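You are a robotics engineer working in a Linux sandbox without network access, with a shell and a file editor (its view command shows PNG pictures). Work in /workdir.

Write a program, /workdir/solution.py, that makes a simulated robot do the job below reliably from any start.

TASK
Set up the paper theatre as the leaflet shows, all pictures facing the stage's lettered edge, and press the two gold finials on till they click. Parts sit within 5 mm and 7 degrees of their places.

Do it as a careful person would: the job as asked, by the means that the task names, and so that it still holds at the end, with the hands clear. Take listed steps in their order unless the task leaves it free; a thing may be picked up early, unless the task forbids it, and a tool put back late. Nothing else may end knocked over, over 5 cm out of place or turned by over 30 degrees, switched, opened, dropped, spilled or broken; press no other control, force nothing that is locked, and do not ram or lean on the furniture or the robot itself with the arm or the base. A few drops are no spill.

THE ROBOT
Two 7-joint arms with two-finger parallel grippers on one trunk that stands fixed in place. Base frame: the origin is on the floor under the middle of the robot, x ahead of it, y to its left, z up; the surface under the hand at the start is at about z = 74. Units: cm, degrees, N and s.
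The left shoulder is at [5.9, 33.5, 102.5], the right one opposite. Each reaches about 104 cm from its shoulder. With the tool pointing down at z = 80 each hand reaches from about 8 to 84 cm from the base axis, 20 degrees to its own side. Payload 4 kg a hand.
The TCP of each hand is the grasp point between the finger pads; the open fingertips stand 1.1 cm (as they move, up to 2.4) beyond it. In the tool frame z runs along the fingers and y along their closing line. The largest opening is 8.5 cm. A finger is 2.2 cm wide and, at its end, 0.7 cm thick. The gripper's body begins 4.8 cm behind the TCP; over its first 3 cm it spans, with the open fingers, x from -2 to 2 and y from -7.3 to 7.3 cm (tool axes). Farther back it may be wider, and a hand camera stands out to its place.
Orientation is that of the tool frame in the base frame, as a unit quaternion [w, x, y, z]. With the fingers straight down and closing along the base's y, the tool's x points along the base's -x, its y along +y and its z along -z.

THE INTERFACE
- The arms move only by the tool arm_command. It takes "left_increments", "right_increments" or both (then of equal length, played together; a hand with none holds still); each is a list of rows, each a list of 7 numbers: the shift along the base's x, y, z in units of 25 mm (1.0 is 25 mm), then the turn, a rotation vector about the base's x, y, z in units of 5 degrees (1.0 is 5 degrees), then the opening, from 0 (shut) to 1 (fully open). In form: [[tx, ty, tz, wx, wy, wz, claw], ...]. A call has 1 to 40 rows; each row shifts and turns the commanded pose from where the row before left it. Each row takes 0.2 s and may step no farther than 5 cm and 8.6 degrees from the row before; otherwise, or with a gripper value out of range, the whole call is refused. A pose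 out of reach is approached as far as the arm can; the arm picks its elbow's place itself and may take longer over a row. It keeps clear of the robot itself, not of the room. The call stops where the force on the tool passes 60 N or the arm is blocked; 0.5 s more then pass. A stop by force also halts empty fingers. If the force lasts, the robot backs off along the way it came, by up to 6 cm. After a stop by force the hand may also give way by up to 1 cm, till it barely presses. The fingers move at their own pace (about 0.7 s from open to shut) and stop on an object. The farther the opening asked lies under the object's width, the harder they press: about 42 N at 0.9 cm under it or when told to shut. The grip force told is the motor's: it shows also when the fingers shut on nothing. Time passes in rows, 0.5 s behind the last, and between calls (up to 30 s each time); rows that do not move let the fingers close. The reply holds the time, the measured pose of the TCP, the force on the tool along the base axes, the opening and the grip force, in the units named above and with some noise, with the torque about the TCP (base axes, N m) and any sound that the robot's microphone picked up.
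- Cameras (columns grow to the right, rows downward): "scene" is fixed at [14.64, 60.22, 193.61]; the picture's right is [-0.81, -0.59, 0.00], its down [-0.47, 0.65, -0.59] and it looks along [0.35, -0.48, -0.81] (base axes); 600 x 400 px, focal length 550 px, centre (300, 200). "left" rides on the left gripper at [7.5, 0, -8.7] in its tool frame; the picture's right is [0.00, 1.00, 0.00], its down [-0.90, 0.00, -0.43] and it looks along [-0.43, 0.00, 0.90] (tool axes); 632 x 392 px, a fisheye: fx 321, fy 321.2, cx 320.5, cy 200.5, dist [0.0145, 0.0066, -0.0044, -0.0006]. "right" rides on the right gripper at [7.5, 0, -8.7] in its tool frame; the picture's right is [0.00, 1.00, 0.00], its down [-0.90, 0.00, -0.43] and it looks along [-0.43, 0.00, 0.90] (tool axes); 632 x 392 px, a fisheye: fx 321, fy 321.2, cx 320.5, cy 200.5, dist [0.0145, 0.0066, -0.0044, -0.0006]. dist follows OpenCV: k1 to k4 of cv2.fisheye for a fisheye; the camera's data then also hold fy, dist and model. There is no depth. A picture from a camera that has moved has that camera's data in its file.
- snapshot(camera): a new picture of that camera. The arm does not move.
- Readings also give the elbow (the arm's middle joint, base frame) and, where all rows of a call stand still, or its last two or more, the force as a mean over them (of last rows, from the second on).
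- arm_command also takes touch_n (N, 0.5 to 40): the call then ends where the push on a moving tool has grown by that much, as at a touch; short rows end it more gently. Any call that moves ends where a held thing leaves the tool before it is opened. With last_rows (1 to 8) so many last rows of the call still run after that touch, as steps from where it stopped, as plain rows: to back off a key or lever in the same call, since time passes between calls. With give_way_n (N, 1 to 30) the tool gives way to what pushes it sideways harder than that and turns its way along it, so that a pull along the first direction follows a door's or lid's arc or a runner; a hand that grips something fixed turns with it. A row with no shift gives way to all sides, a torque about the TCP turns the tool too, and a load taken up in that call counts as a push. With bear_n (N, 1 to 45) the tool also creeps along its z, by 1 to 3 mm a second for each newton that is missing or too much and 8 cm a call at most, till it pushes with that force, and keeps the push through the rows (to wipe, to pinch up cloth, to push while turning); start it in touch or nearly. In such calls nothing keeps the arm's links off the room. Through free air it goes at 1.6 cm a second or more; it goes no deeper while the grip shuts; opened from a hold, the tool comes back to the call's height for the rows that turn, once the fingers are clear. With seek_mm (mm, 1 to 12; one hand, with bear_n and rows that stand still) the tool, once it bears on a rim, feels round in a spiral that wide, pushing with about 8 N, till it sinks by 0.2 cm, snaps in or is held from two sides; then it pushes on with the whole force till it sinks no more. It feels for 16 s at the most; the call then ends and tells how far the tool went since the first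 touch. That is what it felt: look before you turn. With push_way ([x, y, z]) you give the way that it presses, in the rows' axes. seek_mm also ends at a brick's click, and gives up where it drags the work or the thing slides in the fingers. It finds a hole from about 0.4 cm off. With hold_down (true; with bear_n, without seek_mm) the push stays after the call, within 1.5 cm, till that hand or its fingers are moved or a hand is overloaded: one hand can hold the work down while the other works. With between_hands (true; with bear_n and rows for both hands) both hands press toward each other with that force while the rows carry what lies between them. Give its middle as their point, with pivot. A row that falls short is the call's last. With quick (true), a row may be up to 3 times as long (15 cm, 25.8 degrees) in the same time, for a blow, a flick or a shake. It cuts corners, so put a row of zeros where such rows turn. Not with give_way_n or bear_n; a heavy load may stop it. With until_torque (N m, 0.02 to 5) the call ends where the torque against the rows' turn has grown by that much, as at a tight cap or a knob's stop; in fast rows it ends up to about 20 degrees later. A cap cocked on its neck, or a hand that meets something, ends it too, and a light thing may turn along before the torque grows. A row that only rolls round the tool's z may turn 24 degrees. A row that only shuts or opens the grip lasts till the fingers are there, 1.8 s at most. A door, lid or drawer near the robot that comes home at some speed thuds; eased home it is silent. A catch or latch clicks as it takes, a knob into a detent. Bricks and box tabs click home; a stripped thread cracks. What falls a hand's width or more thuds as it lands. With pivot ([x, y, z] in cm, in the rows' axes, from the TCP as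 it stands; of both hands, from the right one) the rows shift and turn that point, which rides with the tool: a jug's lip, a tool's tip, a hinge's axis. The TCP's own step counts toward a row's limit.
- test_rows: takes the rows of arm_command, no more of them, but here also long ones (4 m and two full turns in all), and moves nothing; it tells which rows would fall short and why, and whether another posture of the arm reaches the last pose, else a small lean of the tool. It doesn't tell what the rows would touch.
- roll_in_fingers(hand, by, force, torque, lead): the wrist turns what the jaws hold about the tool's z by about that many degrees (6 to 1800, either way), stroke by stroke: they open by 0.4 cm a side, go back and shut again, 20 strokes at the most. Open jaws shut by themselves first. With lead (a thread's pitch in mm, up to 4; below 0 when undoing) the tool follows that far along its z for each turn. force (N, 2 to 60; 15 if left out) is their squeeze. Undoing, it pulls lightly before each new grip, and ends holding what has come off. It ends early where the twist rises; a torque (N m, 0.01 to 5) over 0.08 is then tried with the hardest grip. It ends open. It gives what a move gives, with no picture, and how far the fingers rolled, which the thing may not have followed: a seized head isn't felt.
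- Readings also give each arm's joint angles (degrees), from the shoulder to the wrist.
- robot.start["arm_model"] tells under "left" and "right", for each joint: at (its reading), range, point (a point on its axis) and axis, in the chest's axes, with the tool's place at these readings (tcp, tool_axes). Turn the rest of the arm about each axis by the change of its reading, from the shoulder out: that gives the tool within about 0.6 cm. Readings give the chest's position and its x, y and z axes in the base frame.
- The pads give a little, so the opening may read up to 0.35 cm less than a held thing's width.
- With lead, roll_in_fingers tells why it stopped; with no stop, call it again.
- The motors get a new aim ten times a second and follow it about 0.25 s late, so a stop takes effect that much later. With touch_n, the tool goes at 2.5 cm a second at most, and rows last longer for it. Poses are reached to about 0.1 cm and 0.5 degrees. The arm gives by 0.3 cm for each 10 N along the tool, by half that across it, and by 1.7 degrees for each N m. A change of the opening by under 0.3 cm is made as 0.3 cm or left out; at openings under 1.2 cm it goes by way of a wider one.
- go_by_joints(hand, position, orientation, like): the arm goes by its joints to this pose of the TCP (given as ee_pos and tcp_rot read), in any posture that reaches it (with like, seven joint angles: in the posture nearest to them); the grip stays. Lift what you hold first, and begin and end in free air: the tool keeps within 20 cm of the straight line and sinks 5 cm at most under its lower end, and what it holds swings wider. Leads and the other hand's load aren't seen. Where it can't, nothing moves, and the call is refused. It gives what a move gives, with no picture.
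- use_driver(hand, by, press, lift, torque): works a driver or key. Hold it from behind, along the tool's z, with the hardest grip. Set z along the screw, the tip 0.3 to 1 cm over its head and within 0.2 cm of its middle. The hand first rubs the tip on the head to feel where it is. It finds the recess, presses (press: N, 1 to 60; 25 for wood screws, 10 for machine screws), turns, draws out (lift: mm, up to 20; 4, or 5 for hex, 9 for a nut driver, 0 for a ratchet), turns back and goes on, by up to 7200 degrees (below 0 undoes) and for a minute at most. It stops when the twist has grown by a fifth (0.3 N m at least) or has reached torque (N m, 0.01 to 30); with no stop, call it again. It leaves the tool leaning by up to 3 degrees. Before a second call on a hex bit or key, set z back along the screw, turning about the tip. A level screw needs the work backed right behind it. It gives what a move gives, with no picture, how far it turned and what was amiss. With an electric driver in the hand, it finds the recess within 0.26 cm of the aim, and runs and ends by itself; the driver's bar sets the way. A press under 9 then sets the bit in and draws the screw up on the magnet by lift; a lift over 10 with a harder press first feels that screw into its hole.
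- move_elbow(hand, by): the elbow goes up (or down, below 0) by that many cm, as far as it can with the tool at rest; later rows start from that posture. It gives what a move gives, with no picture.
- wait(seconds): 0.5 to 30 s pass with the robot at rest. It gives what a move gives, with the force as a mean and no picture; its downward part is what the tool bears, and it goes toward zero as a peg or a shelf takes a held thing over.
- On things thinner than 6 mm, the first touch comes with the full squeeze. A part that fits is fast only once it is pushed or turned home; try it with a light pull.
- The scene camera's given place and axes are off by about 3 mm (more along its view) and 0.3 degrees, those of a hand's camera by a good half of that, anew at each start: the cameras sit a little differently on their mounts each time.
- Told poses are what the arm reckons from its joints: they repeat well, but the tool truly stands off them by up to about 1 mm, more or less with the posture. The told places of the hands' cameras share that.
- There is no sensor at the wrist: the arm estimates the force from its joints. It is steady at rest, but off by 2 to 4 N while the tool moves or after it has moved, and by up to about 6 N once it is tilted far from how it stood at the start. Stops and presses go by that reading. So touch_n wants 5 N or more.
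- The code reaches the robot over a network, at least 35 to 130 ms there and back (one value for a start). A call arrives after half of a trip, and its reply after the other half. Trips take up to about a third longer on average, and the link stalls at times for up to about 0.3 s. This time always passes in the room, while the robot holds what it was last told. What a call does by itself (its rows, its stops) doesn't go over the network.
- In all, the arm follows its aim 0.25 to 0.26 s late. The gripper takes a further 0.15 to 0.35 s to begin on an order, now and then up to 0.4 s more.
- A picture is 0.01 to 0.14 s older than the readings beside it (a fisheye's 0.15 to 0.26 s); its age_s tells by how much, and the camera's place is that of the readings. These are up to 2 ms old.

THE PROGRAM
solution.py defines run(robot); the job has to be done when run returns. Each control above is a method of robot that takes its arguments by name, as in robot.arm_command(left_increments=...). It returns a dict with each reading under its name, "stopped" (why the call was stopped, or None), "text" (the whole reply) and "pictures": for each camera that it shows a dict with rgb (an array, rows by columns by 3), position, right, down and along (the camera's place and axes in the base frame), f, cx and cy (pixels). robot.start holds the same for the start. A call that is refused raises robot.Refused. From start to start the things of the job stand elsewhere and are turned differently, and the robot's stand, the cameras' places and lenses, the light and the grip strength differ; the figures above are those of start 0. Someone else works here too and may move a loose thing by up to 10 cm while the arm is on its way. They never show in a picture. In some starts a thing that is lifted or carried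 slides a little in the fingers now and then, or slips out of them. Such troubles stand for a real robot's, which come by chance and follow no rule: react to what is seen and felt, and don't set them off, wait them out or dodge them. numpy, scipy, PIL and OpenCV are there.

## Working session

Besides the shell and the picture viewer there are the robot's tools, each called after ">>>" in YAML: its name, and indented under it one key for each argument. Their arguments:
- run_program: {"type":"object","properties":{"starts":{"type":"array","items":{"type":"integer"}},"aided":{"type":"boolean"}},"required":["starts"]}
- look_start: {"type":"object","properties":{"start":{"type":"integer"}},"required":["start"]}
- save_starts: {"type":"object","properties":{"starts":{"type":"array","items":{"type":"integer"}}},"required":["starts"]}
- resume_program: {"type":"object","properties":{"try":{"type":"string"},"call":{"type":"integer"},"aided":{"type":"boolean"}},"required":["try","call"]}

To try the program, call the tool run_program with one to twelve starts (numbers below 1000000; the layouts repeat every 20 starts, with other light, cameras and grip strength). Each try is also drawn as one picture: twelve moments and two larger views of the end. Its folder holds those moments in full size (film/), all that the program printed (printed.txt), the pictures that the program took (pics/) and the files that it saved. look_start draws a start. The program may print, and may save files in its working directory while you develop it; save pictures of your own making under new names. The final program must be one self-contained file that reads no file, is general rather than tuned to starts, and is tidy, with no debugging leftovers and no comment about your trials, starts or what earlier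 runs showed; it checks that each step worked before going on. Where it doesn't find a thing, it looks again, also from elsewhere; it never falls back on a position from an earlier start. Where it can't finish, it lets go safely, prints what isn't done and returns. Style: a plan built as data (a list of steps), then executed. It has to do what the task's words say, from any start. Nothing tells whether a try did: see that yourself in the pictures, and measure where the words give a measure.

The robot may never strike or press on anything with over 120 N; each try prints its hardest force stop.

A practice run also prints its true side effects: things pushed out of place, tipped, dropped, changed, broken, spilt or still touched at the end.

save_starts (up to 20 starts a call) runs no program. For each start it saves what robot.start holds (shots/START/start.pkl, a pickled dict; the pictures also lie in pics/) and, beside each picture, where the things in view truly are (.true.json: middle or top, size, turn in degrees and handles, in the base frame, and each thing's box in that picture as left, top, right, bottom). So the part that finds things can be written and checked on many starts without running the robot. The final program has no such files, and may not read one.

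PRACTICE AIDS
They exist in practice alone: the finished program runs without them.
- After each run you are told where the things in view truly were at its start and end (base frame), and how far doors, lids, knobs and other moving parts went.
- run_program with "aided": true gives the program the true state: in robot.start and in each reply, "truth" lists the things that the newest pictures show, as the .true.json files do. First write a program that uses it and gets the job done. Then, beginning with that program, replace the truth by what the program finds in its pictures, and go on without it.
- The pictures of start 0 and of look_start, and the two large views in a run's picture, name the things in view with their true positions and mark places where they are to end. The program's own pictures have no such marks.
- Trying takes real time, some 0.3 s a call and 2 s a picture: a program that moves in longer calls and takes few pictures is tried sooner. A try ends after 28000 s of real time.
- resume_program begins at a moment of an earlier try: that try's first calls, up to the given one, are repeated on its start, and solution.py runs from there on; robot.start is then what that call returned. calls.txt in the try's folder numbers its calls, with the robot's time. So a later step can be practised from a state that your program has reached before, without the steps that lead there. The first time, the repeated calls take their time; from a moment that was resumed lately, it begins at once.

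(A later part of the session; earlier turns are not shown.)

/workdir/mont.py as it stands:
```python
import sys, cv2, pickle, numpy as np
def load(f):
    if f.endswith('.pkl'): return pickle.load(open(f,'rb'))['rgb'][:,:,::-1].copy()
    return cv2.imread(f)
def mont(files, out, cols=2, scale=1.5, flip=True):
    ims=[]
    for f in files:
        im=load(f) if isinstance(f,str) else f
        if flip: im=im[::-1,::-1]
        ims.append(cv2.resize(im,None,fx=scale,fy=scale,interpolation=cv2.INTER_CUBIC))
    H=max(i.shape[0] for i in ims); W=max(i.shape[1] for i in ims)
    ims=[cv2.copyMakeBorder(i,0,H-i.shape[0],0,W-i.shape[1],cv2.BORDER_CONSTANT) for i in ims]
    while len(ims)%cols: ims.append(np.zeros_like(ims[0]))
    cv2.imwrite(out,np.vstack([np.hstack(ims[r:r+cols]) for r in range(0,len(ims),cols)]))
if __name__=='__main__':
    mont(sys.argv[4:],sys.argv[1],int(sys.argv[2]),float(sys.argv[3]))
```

```bash
cd /workdir; R=runs/004_start2; grep -v '^snap' $R/printed.txt | awk '{print NR": "$0}' | sed -n '17,84p' | sed 's/J \[[^]]*\]//; s/  */ /g' | grep -v "open [12].[0-9]* 0.[01]" | cut -c1-200 | head -60;  python3 mont.py tmp/a.png 3 1.0 $R/show_{toadstool,tulip,sunflower,cottage,fir,sky,snail,pink,apple,post}.pkl $R/arch_top.pkl $R/own_03.pkl; python3 mont.py tmp/b.png 3 1.0 $R/own_{toadstool,tulip,sunflower,cottage,fir,sky,snail,pink,apple,post}.pkl $R/low0.pkl $R/low1.pkl
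```

```text
17: right to [48. -2. 96.] err [-0.05 0.06 -0.02] [0.1 0. 0.1] F [0.5, 0.5, 1.9] open 8.53 0.0 stop None t 43.3 1.4 ['stops so far: 2']
20: left to [52.6 21.6 80.1] err [-0.01 -0.05 -0.01] [-0.3 0.2 0.1] F [0.6, -0.5, -0.3] open 0.27 19.6 stop None t 47.9 3.0 ['stops so far: 2']
21: left to [52.6 21.6 82.4] err [-0.04 -0.03 -0.04] [-0.3 0.2 0.1] F [-0.5, -0.1, -1.0] open 0.27 19.7 stop None t 48.9 3.0 ['stops so far: 2']
22: left to [ 52.6 21.6 103. ] err [-0.01 -0.03 -0.03] [-0.3 0.2 0.1] F [0.4, -0.3, -1.5] open 0.27 19.2 stop None t 50.6 4.3 ['stops so far: 2']
23: left to [ 48. 9. 103.] err [ 0.01 -0.1 0.01] [-0.2 -0.2 -0.2] F [0.8, 0.2, -0.4] open 0.27 19.5 stop None t 53.7 7.5 ['stops so far: 2']
24: left to [ 52.6 21.6 103. ] err [ 0.06 -0.05 0. ] [-0.3 0.1 -0.2] F [-1.1, -1.2, -2.2] open 0.32 19.5 stop None t 56.6 6.6 ['stops so far: 2']
25: left to [52.6 21.6 81.9] err [-0.01 -0.06 0. ] [-0.2 -0. -0.1] F [-0.5, -0.4, 0.3] open 0.32 19.0 stop None t 58.3 4.0 ['stops so far: 2']
26: left to [52.6 21.6 80.1] err [ 0.08 -0.07 1.24] [-0.1 0.1 -0.1] F [-1.0, -0.6, 0.2] open 0.32 18.9 stop stopped in row 1 (left hand): the force on the tool changed by as much as was asked; the com
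27: left to [52.68 21.53 81.34] err [0. 0. 0.] [0. 0. 0.] F [-0.6, -0.7, -0.4] open 1.67 0.2 stop None t 60.9 2.8 ['stops so far: 2']
31: left to [60. 19. 83.3] err [-0.03 0.01 -0.05] [-0.2 -0. -0.1] F [0.4, -1.0, -0.5] open 0.27 19.5 stop None t 67.0 3.1 ['stops so far: 2']
32: left to [60. 19. 85.6] err [-0.07 0.02 -0.06] [-0.2 -0. -0.1] F [-0.3, -1.2, -0.7] open 0.27 19.7 stop None t 68.0 2.2 ['stops so far: 2']
33: left to [ 60. 19. 103.] err [-0.11 0.01 -0.03] [-0.2 -0. -0.1] F [-0.3, -0.6, 0.1] open 0.27 19.5 stop None t 69.7 4.0 ['stops so far: 2']
34: left to [ 48. 9. 103.] err [-0.05 -0.01 -0.05] [-0. -0.1 -0.1] F [0.6, 0.2, -1.0] open 0.27 19.6 stop None t 72.8 7.6 ['stops so far: 2']
35: left to [ 60. 19. 103.] err [-0.07 0.07 -0.11] [ 0. 0. -0.] F [0.2, -1.3, -1.8] open 0.27 19.6 stop None t 75.7 6.3 ['stops so far: 2']
36: left to [60. 19. 85.1] err [-0.06 0.02 0. ] [ 0. -0.2 0.1] F [-0.6, 0.0, -1.1] open 0.27 19.8 stop None t 77.4 4.2 ['stops so far: 2']
37: left to [60. 19. 83.3] err [-0.03 0.06 0.41] [0. 0. 0.1] F [0.2, -0.7, -0.4] open 0.27 19.2 stop stopped in row 1 (left hand): the force on the tool changed by as much as was asked; the commanded 
42: left to [58.7 29.4 83.5] err [-0.02 -0.02 -0.09] [ 0. -0.2 0.1] F [0.0, 0.2, -0.1] open 0.27 19.9 stop None t 86.2 3.7 ['stops so far: 2']
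43: left to [58.7 29.4 85.8] err [-0.02 -0.02 0.02] [ 0.1 -0.1 0.2] F [-0.2, -1.0, -1.4] open 0.27 19.5 stop None t 87.1 3.1 ['stops so far: 2']
44: left to [ 58.7 29.4 103. ] err [-0.03 0. -0.03] [ 0. -0.2 0.1] F [-0.1, -0.1, -0.8] open 0.27 20.4 stop None t 88.8 5.7 ['stops so far: 2']
45: left to [ 48. 9. 103.] err [-0.01 0.03 0.01] [-0.1 -0.1 -0.1] F [-1.0, -0.3, -1.5] open 0.27 19.5 stop None t 91.9 11.1 ['stops so far: 2']
46: left to [ 58.7 29.4 103. ] err [-0.03 0. -0.02] [-0.2 -0.1 -0. ] F [0.1, -0.5, -1.5] open 0.27 19.6 stop None t 94.8 9.1 ['stops so far: 2']
47: left to [58.7 29.4 85.3] err [-0.01 -0.01 0.02] [-0.1 -0.3 0.2] F [0.7, -0.4, 0.2] open 0.27 20.1 stop None t 96.3 5.1 ['stops so far: 2']
48: left to [58.7 29.4 83.5] err [-0.06 -0.01 -0.04] [-0.1 -0.1 0.2] F [-0.6, 0.0, -0.7] open 0.27 19.8 stop None t 97.6 4.2 ['stops so far: 2']
53: left to [66.8 20.8 84.7] err [0.02 0.02 0.11] [ 0.1 0.2 -0.4] F [0.2, 0.2, -1.3] open 0.32 19.3 stop None t 104.5 2.8 ['stops so far: 2']
54: left to [66.8 20.8 87. ] err [ 0.04 -0.05 0.1 ] [ 0.1 0.1 -0.4] F [-1.2, -0.6, -2.2] open 0.32 19.0 stop None t 105.5 2.2 ['stops so far: 2']
55: left to [ 66.8 20.8 103. ] err [0.03 0.04 0.03] [ 0.1 0.2 -0.4] F [0.6, -1.0, -1.5] open 0.32 18.9 stop None t 106.8 2.6 ['stops so far: 2']
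56: left to [ 48. 9. 103.] err [0.08 0.02 0.03] [-0.1 0.2 -0.3] F [0.0, -0.9, -1.1] open 0.32 19.4 stop None t 110.0 5.6 ['stops so far: 2']
57: left to [ 66.8 20.8 103. ] err [0.05 0.06 0. ] [-0.1 0.1 0.1] F [0.1, -0.7, -1.0] open 0.32 19.2 stop None t 112.8 5.3 ['stops so far: 2']
58: left to [66.8 20.8 86.5] err [ 0.06 -0.02 0.06] [ 0. 0. -0.4] F [0.3, -0.1, -0.1] open 0.32 18.9 stop None t 114.3 3.0 ['stops so far: 2']
59: left to [66.8 20.8 84.7] err [ 0.1 -0.02 0.52] [ 0. 0. -0.4] F [-0.9, 0.2, 6.7] open 0.32 19.1 stop None t 115.6 2.2 ['stops so far: 2']
64: left to [65.5 31.7 87.3] err [-0.02 0.02 -0.46] [-0. 0.2 -0. ] F [-1.3, -0.1, -1.0] open 0.27 19.0 stop None t 122.5 2.1 ['stops so far: 2']
65: left to [65.5 31.7 89.6] err [-0.02 0.04 -0.38] [-0. 0.2 -0. ] F [-1.1, -0.6, -0.6] open 0.27 18.9 stop None t 123.5 2.0 ['stops so far: 2']
66: left to [ 65.5 31.7 103. ] err [ 0.01 -0.07 -0.47] [-0. 0.2 -0. ] F [0.2, -0.6, -2.4] open 0.27 18.8 stop None t 124.8 2.7 ['stops so far: 2']
67: left to [ 48. 9. 103.] err [ 0.01 0.07 -0.51] [-0.1 0.3 0.2] F [0.4, -1.0, -0.6] open 0.27 18.5 stop None t 128.1 6.6 ['stops so far: 2']
68: left to [ 65.5 31.7 103. ] err [-0.01 -0.01 -0.5 ] [-0. 0.2 0.2] F [0.1, 0.0, -1.2] open 0.27 19.3 stop None t 131.0 5.3 ['stops so far: 2']
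69: left to [65.5 31.7 89.1] err [ 0.03 0.02 -0.38] [-0.1 -0.1 0.4] F [0.2, -0.6, -1.3] open 0.27 19.6 stop None t 132.4 2.5 ['stops so far: 2']
70: left to [65.5 31.7 87.3] err [ 0. -0.01 -0.47] [0. 0. 0.3] F [0.0, -0.6, 1.6] open 0.27 18.4 stop None t 133.6 3.0 ['stops so far: 2']
74: left to [74. 28.2 90.9] err [-0.01 0. -0.02] [-0.1 0.1 -0.1] F [0.1, -1.0, -2.4] open 2.4 0.2 stop None t 138.4 1.0 ['stops so far: 2']
75: left to [74. 28.2 90.9] err [-0.02 -0.01 -0.02] [-0.1 0.1 -0.1] F [-0.1, -0.8, -2.0] open 0.32 19.5 stop None t 139.8 2.4 ['stops so far: 2']
76: left to [74. 28.2 93.2] err [-0.07 0. -0.05] [-0.1 0.1 -0.1] F [0.1, -1.0, -2.0] open 0.32 18.7 stop None t 140.7 2.4 ['stops so far: 2']
77: left to [ 69. 28.2 103. ] err [-0.05 -0.02 0.03] [-0.1 0.1 -0.1] F [0.1, 0.1, -0.4] open 0.32 18.9 stop None t 142.0 2.3 ['stops so far: 2']
78: left to [ 60. 27. 108.] err [-0.06 0.06 0.03] [-0.2 0.1 -0.1] F [-0.4, -0.9, -1.2] open 0.32 18.9 stop None t 143.3 2.4 ['stops so far: 2']
79: left to [ 48. 9. 106.] err [-0.06 -0.07 0.03] [0. 0. 0.1] F [-0.6, -0.1, -2.1] open 0.32 19.2 stop None t 146.5 5.9 ['stops so far: 2']
80: left to [ 60. 27. 108.] err [-0.04 0.02 0. ] [ 0. 0. -0.] F [-0.1, -0.1, -1.2] open 0.32 19.2 stop None t 149.5 5.4 ['stops so far: 2']
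81: left to [ 69. 28.2 103. ] err [-0.08 -0.03 0.02] [ 0. 0. -0.] F [0.1, -0.5, -1.2] open 0.32 19.1 stop None t 150.7 2.7 ['stops so far: 2']
82: left to [74. 28.2 92.7] err [ 0.01 0. -0.03] [ 0. 0. -0.] F [0.2, -1.7, -2.2] open 0.32 19.3 stop None t 152.0 2.3 ['stops so far: 2']
83: left to [74. 28.2 90.9] err [-0.05 0.03 0.02] [-0. 0.2 -0. ] F [0.2, -0.4, -1.8] open 0.32 18.8 stop None t 153.2 2.5 ['stops so far: 2']
```

View /workdir/tmp/a.png

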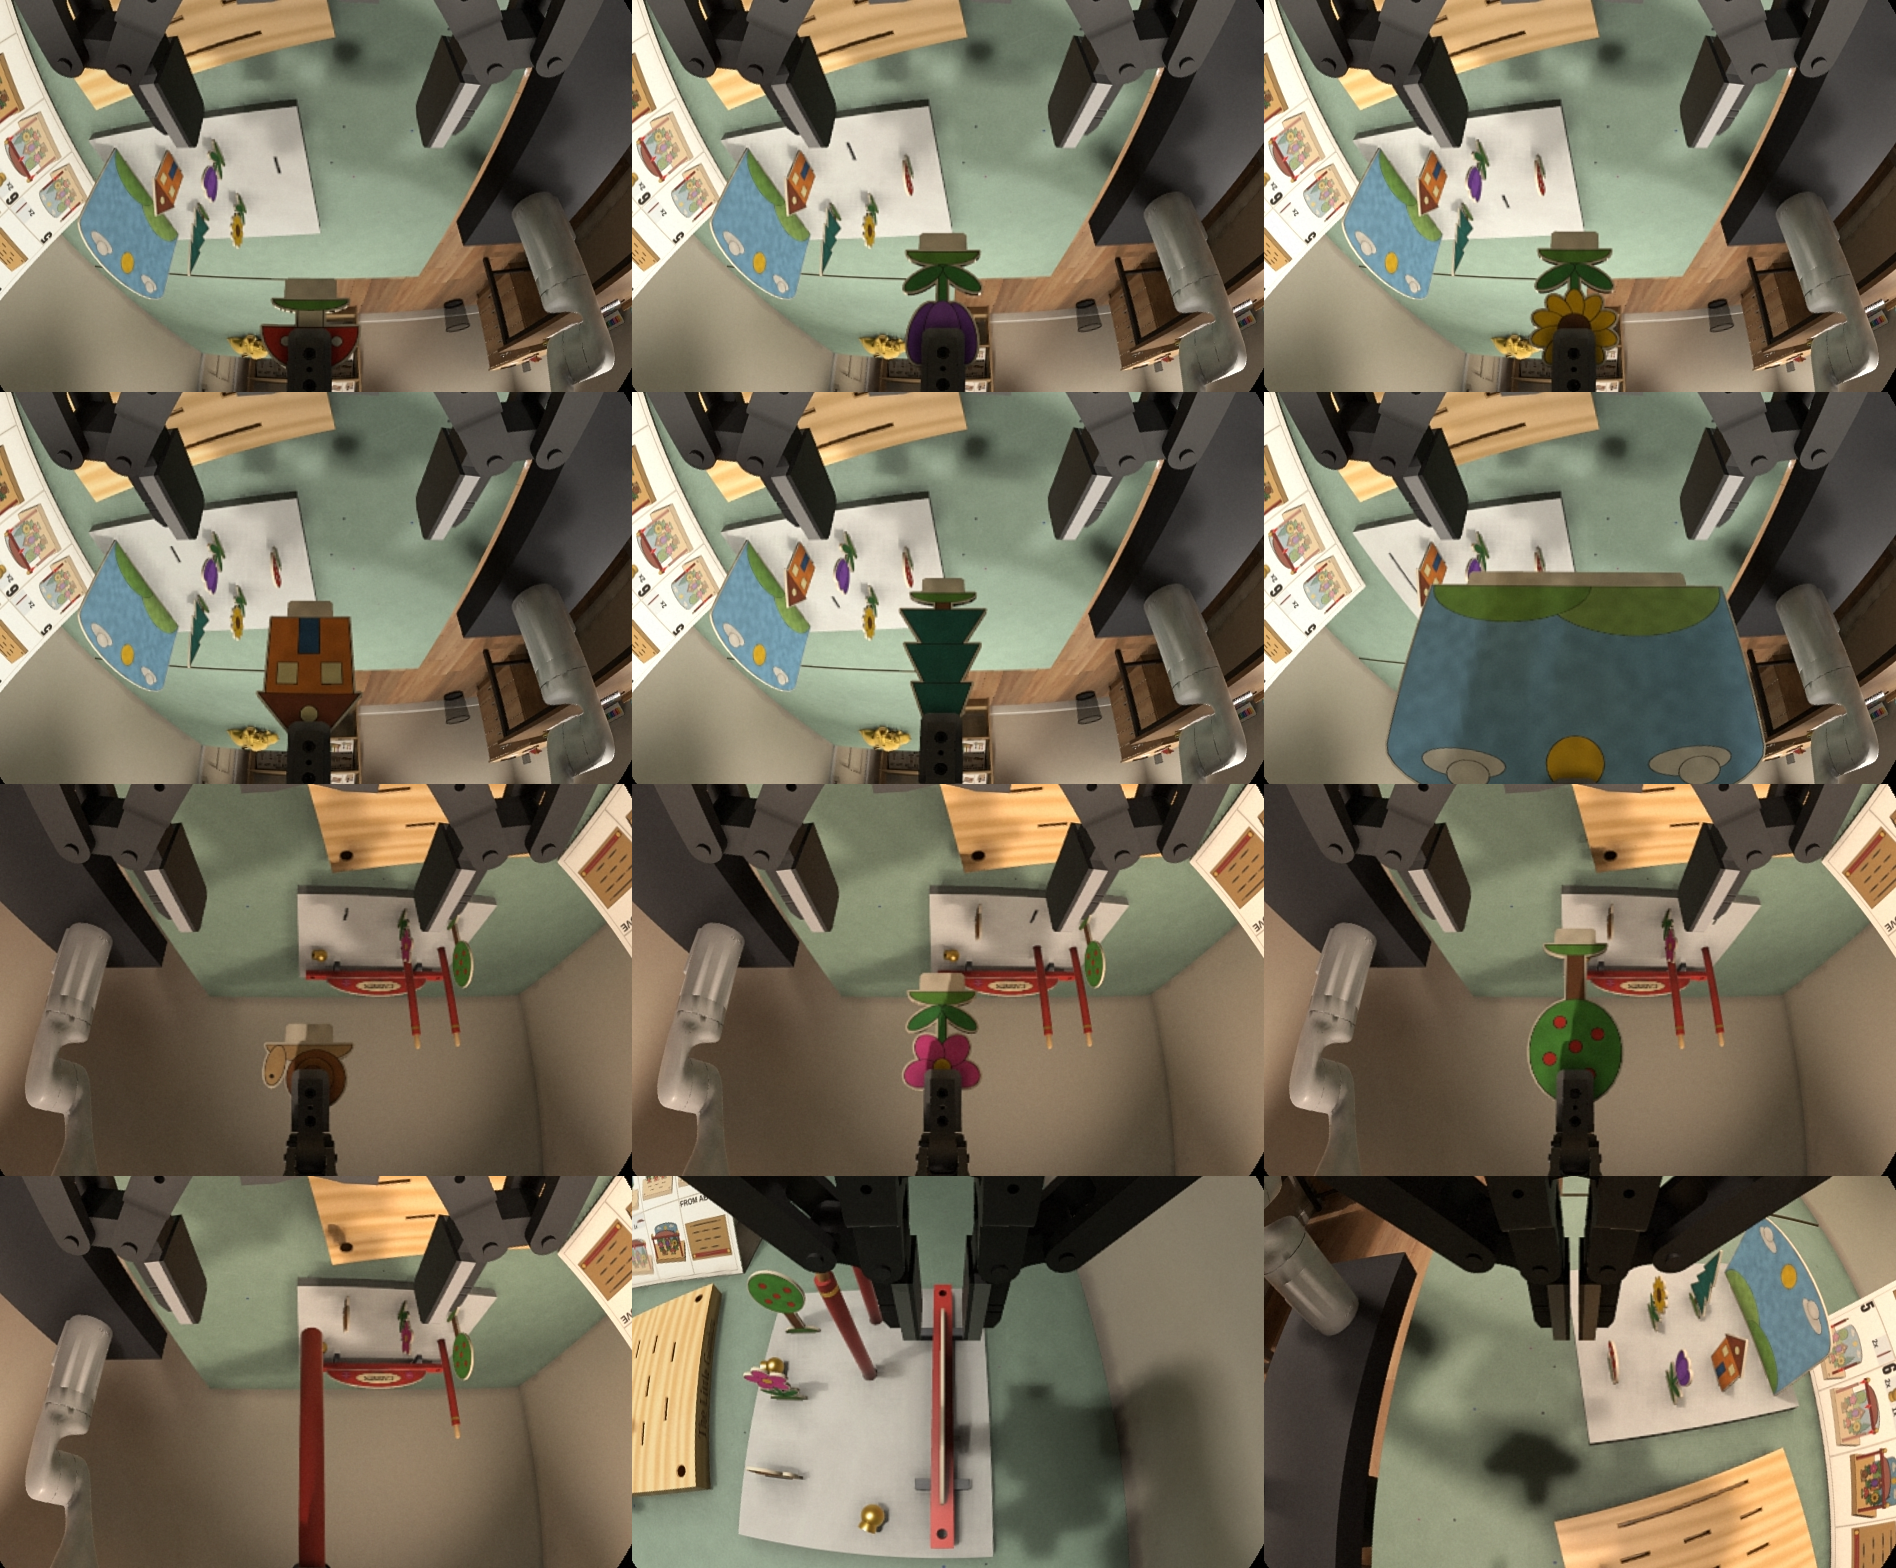

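View /workdir/tmp/b.png

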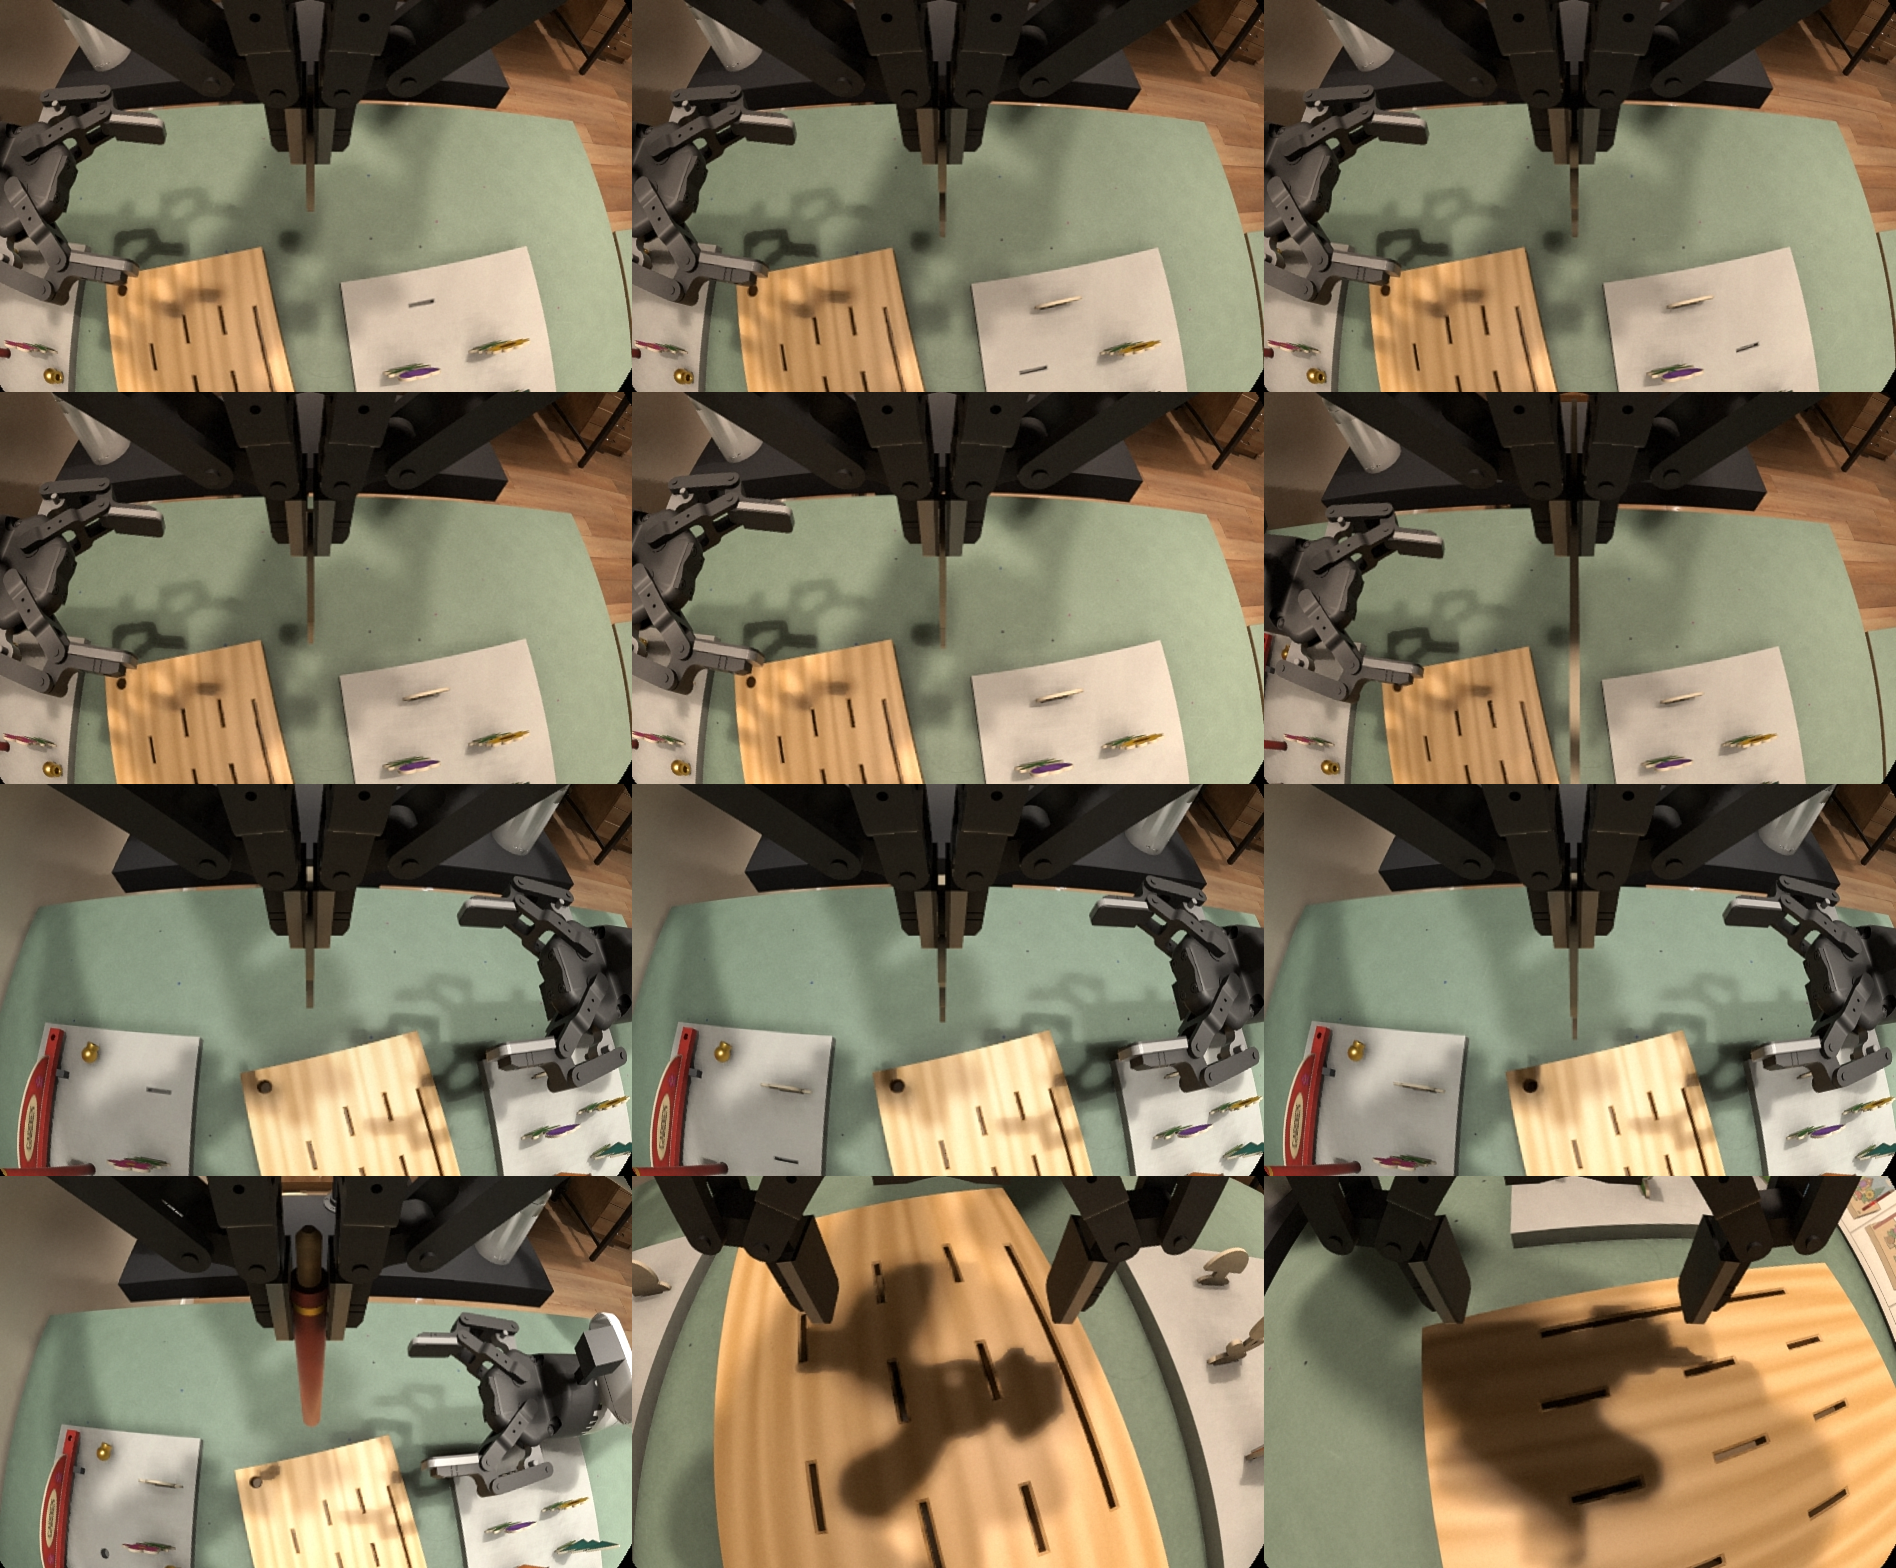

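```bash
cd /workdir
cat > cam.py <<'E'
import numpy as np, cv2, pickle
from scipy.spatial.transform import Rotation as Rot
def load(f): return pickle.load(open(f,'rb'))
def rz(a): return Rot.from_euler('z', a, degrees=True).as_matrix()
def q2m(q): return Rot.from_quat([q[1], q[2], q[3], q[0]]).as_matrix()
def proj(p,X,corr=None):
    R=np.array([p['right'],p['down'],p['along']]); d=(X-p['position'])@R.T
    if corr is not None: d=(d-corr[:3])@Rot.from_rotvec(corr[3:]).as_matrix()
    if 'dist' not in p: return np.stack([p['f']*d[...,0]/d[...,2]+p['cx'],p['f']*d[...,1]/d[...,2]+p['cy']],-1)
    r=np.hypot(d[...,0],d[...,1])+1e-9; th=np.arctan2(r,d[...,2]); k=p['dist']; t2=th*th
    s=th*(1+t2*(k[0]+t2*(k[1]+t2*(k[2]+t2*k[3]))))/r
    return np.stack([p['f']*s*d[...,0]+p['cx'],p['fy']*s*d[...,1]+p['cy']],-1)
def rect(p,o,ex,ey,xr,yr,s,corr=None):
    u,v=np.meshgrid(np.arange(xr[0],xr[1],1/s),np.arange(yr[1],yr[0],-1/s))
    uv=proj(p,np.asarray(o)+u[...,None]*np.asarray(ex)+v[...,None]*np.asarray(ey),corr).astype(np.float32)
    return cv2.remap(np.ascontiguousarray(p['rgb'][:,:,::-1]),uv[...,0],uv[...,1],cv2.INTER_CUBIC)
def grid(im,xr,yr,s,step=1,col=(255,255,0)):
    im=im.copy(); o=im.copy()
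    for x in np.arange(np.ceil(xr[0]/step)*step,xr[1],step):
        u=int(round((x-xr[0])*s)); cv2.line(o,(u,0),(u,im.shape[0]),col,1)
    for y in np.arange(np.ceil(yr[0]/step)*step,yr[1],step):
        v=int(round((yr[1]-y)*s)); cv2.line(o,(0,v),(im.shape[1],v),col,1)
    im=cv2.addWeighted(im,.7,o,.3,0)
    for x in np.arange(np.ceil(xr[0]/step)*step,xr[1],step): cv2.putText(im,'%g'%x,(int((x-xr[0])*s)-4,12),0,.38,col,1)
    for y in np.arange(np.ceil(yr[0]/step)*step,yr[1],step): cv2.putText(im,'%g'%y,(0,int((yr[1]-y)*s)+4),0,.38,col,1)
    return im
def gamma(im,g=0.6): return (255*(im/255.)**g).astype(np.uint8)
E
python3 - <<'E'
from cam import *
R='runs/004_start2/'
ims=[]
for n in ['grip_a_03','grip_a_30','grip_b_03','grip_a_03far','grip_b_03far','grip_a_100']:
    p=load(R+n+'.pkl'); o=p['reading']['left_ee_pos']
    xr=(-12,12) ; yr=(-4,22)
    ims.append(grid(gamma(rect(p,o,[1,0,0],[0,0,1],xr,yr,26)),xr,yr,26))
cv2.imwrite('tmp/a.png',np.vstack([np.hstack(ims[:3]),np.hstack(ims[3:])]))
ims=[]
for n in ['roll0','roll90','roll180','roll270']:
    p=load(R+n+'.pkl'); Rz=rz(13)
    xr=(-15.5,15.5) ; yr=(-11,11)
    ims.append(grid(rect(p,[62.3,-3.3,77],Rz[:,0],Rz[:,1],xr,yr,30),xr,yr,30))
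cv2.imwrite('tmp/b.png',np.vstack([np.hstack(ims[:2]),np.hstack(ims[2:])]))
E
```

```text
(no output)
```

View /workdir/tmp/a.png

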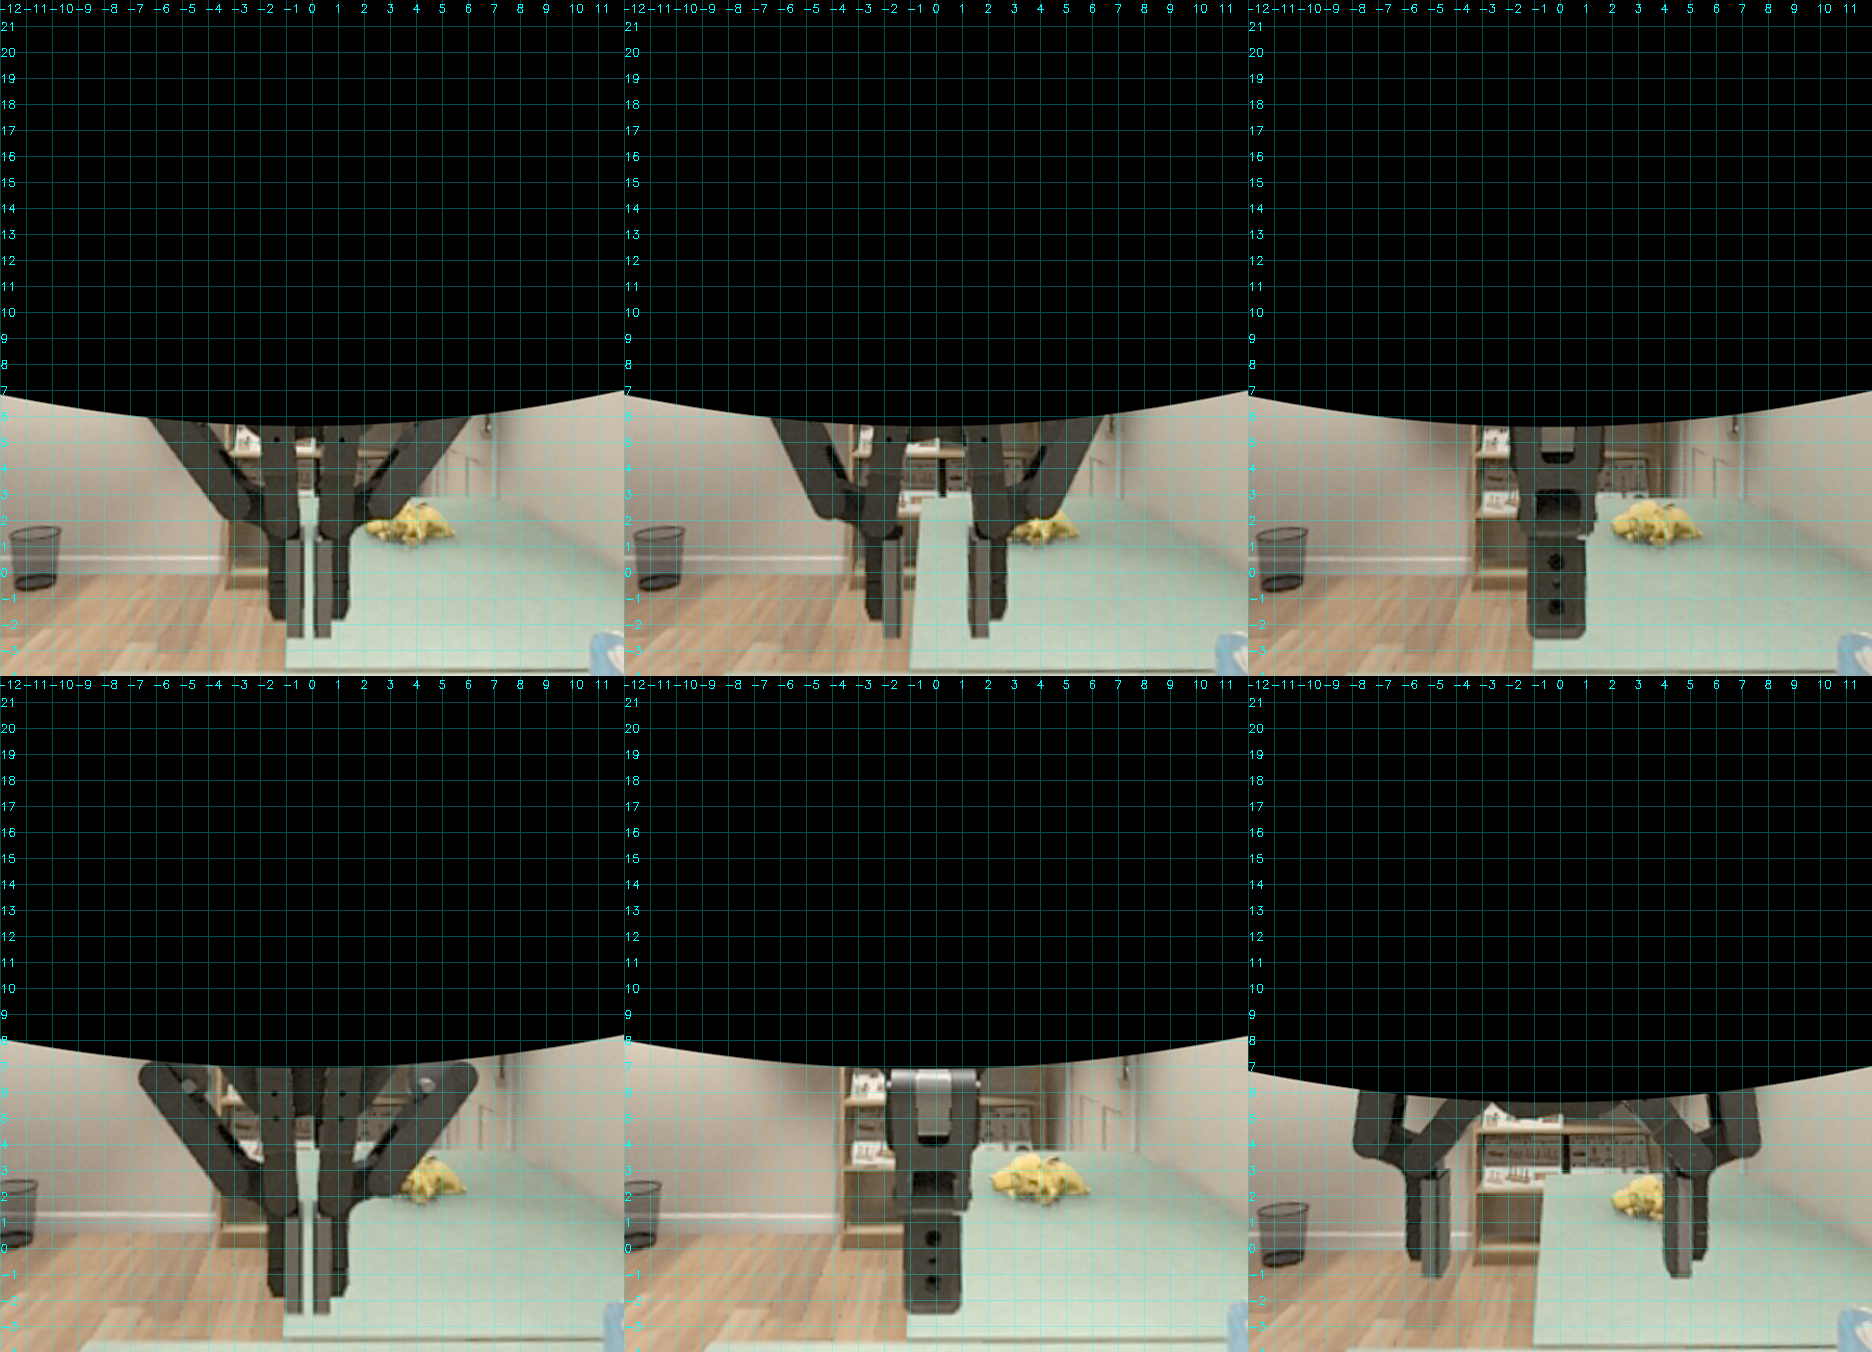

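View /workdir/tmp/b.png

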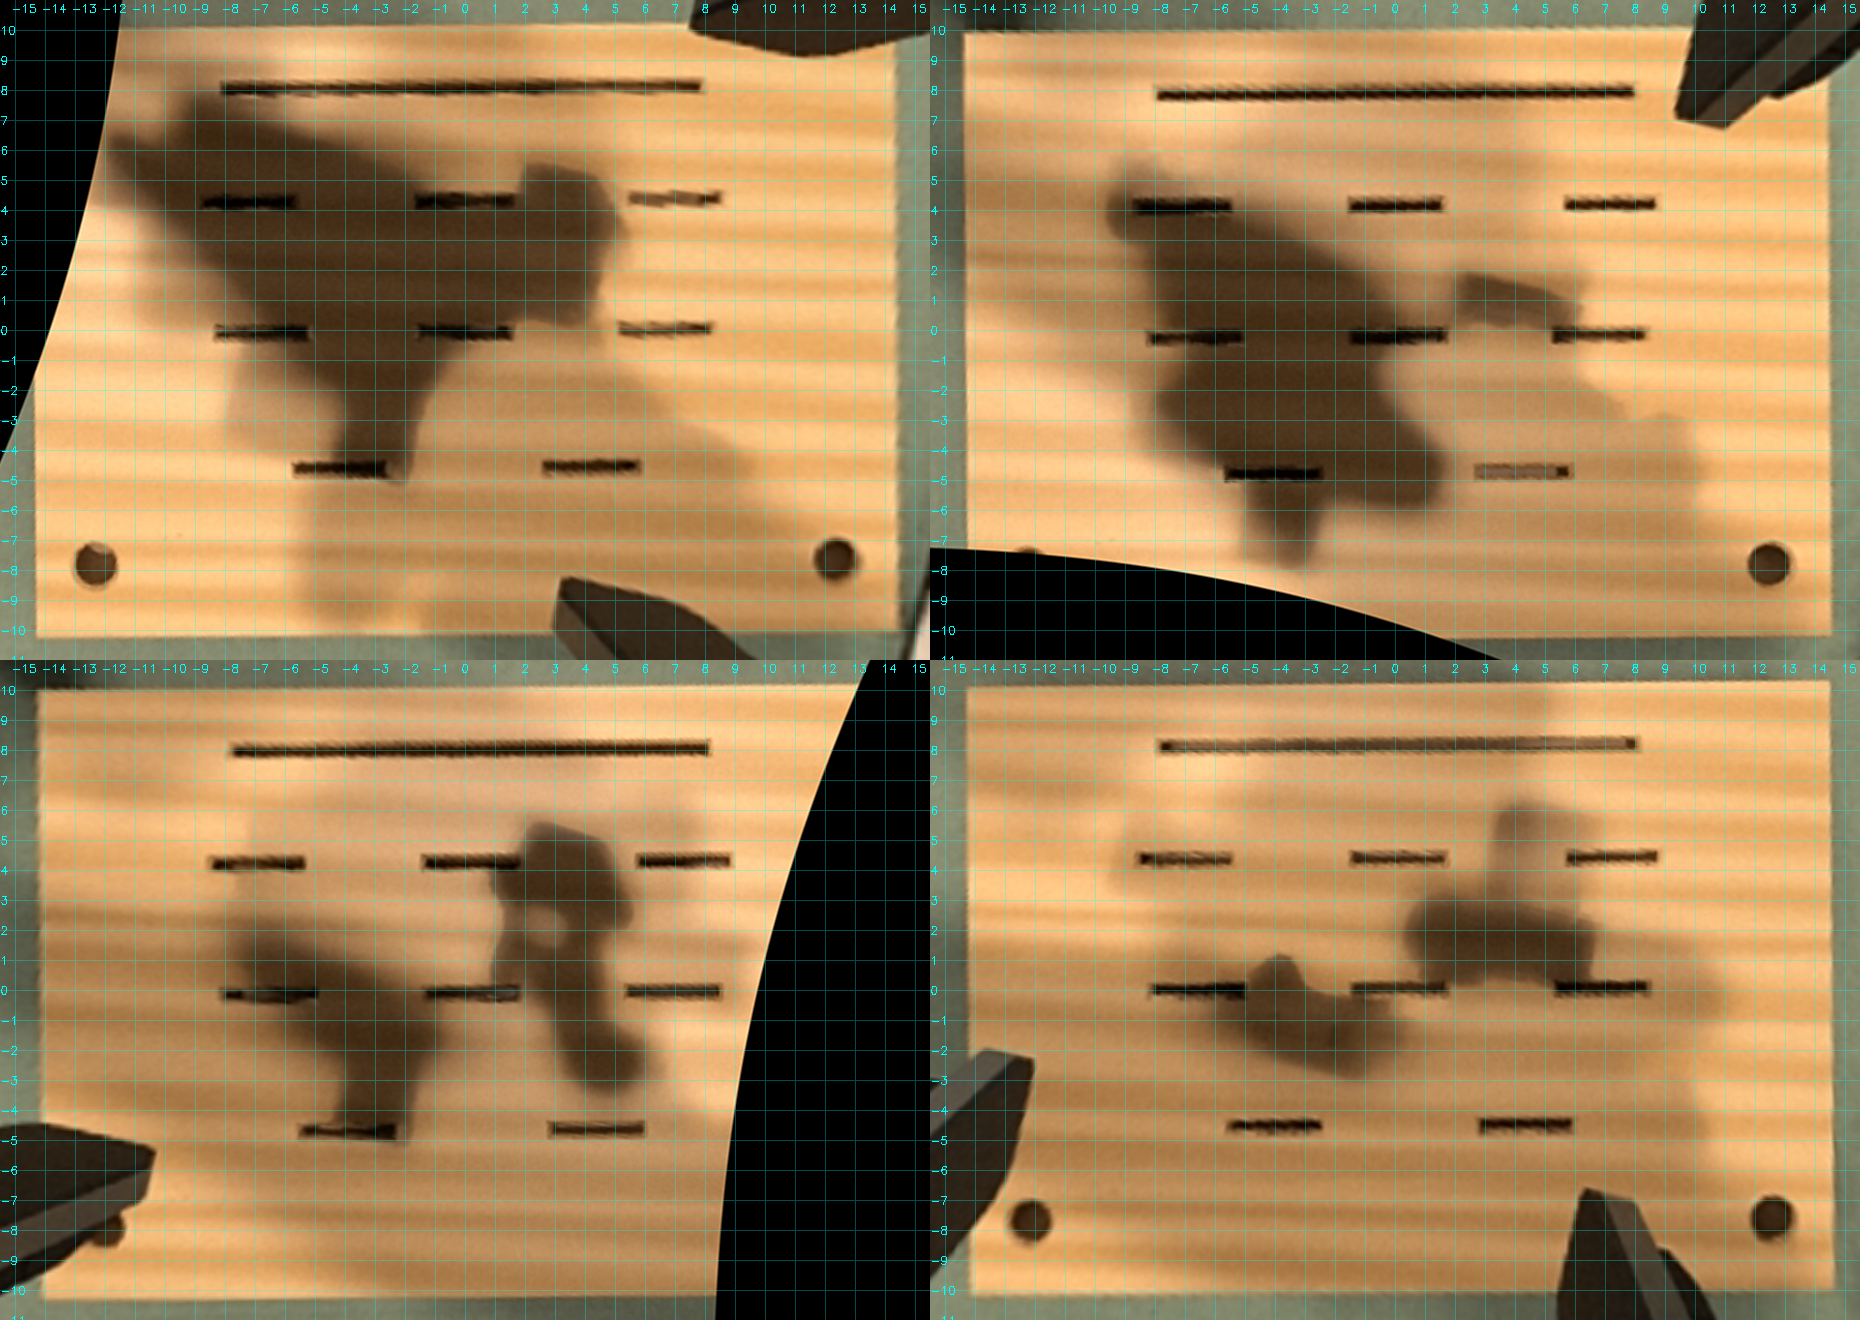

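```bash
cd /workdir
python3 - <<'E'
from cam import *
R='runs/004_start2/'
ims=[]
for n in ['toadstool','tulip','sunflower','cottage','fir','snail','pink','apple']:
    p=load(R+'show_'+n+'.pkl'); h='right' if n in('snail','pink','apple') else 'left'
    o=np.array(p['reading'][h+'_ee_pos']); Rt=q2m(p['reading'][h+'_tcp_rot'])
    H={'toadstool':5.5,'tulip':8.7,'sunflower':8.9,'cottage':10.1,'fir':12.7,'snail':5.4,'pink':8.9,'apple':12.5}[n]
    sg=1 if h=='left' else -1
    ex=np.array([sg,0,0.]); o=o+[0,-0.15*sg,-H-0.2+(0.45 if n=='fir' else 0)]
    xr=(-3.6,3.6) ; yr=(-.7,13)
    ims.append(grid(gamma(rect(p,o,ex,[0,0,1],xr,yr,60),.7),xr,yr,60))
cv2.imwrite('tmp/a.png',np.vstack([np.hstack(ims[:4]),np.hstack(ims[4:])]))
Rz=rz(13); ims=[]
for n,c in [('low0',(0,4.3)),('low0',(0,0)),('low0',(6.8,0)),('low1',(-6.8,0)),('low1',(-7.2,4.3)),('low1',(0,0))]:
    p=load(R+n+'.pkl')
    xr=(c[0]-2.3,c[0]+2.3); yr=(c[1]-.8,c[1]+.8)
    ims.append(grid(gamma(rect(p,[62.3,-3.3,77],Rz[:,0],Rz[:,1],xr,yr,120)),xr,yr,120,.5)[:190,:550])
cv2.imwrite('tmp/b.png',np.vstack([np.hstack(ims[:3]),np.hstack(ims[3:])]))
E
```

```text
(no output)
```

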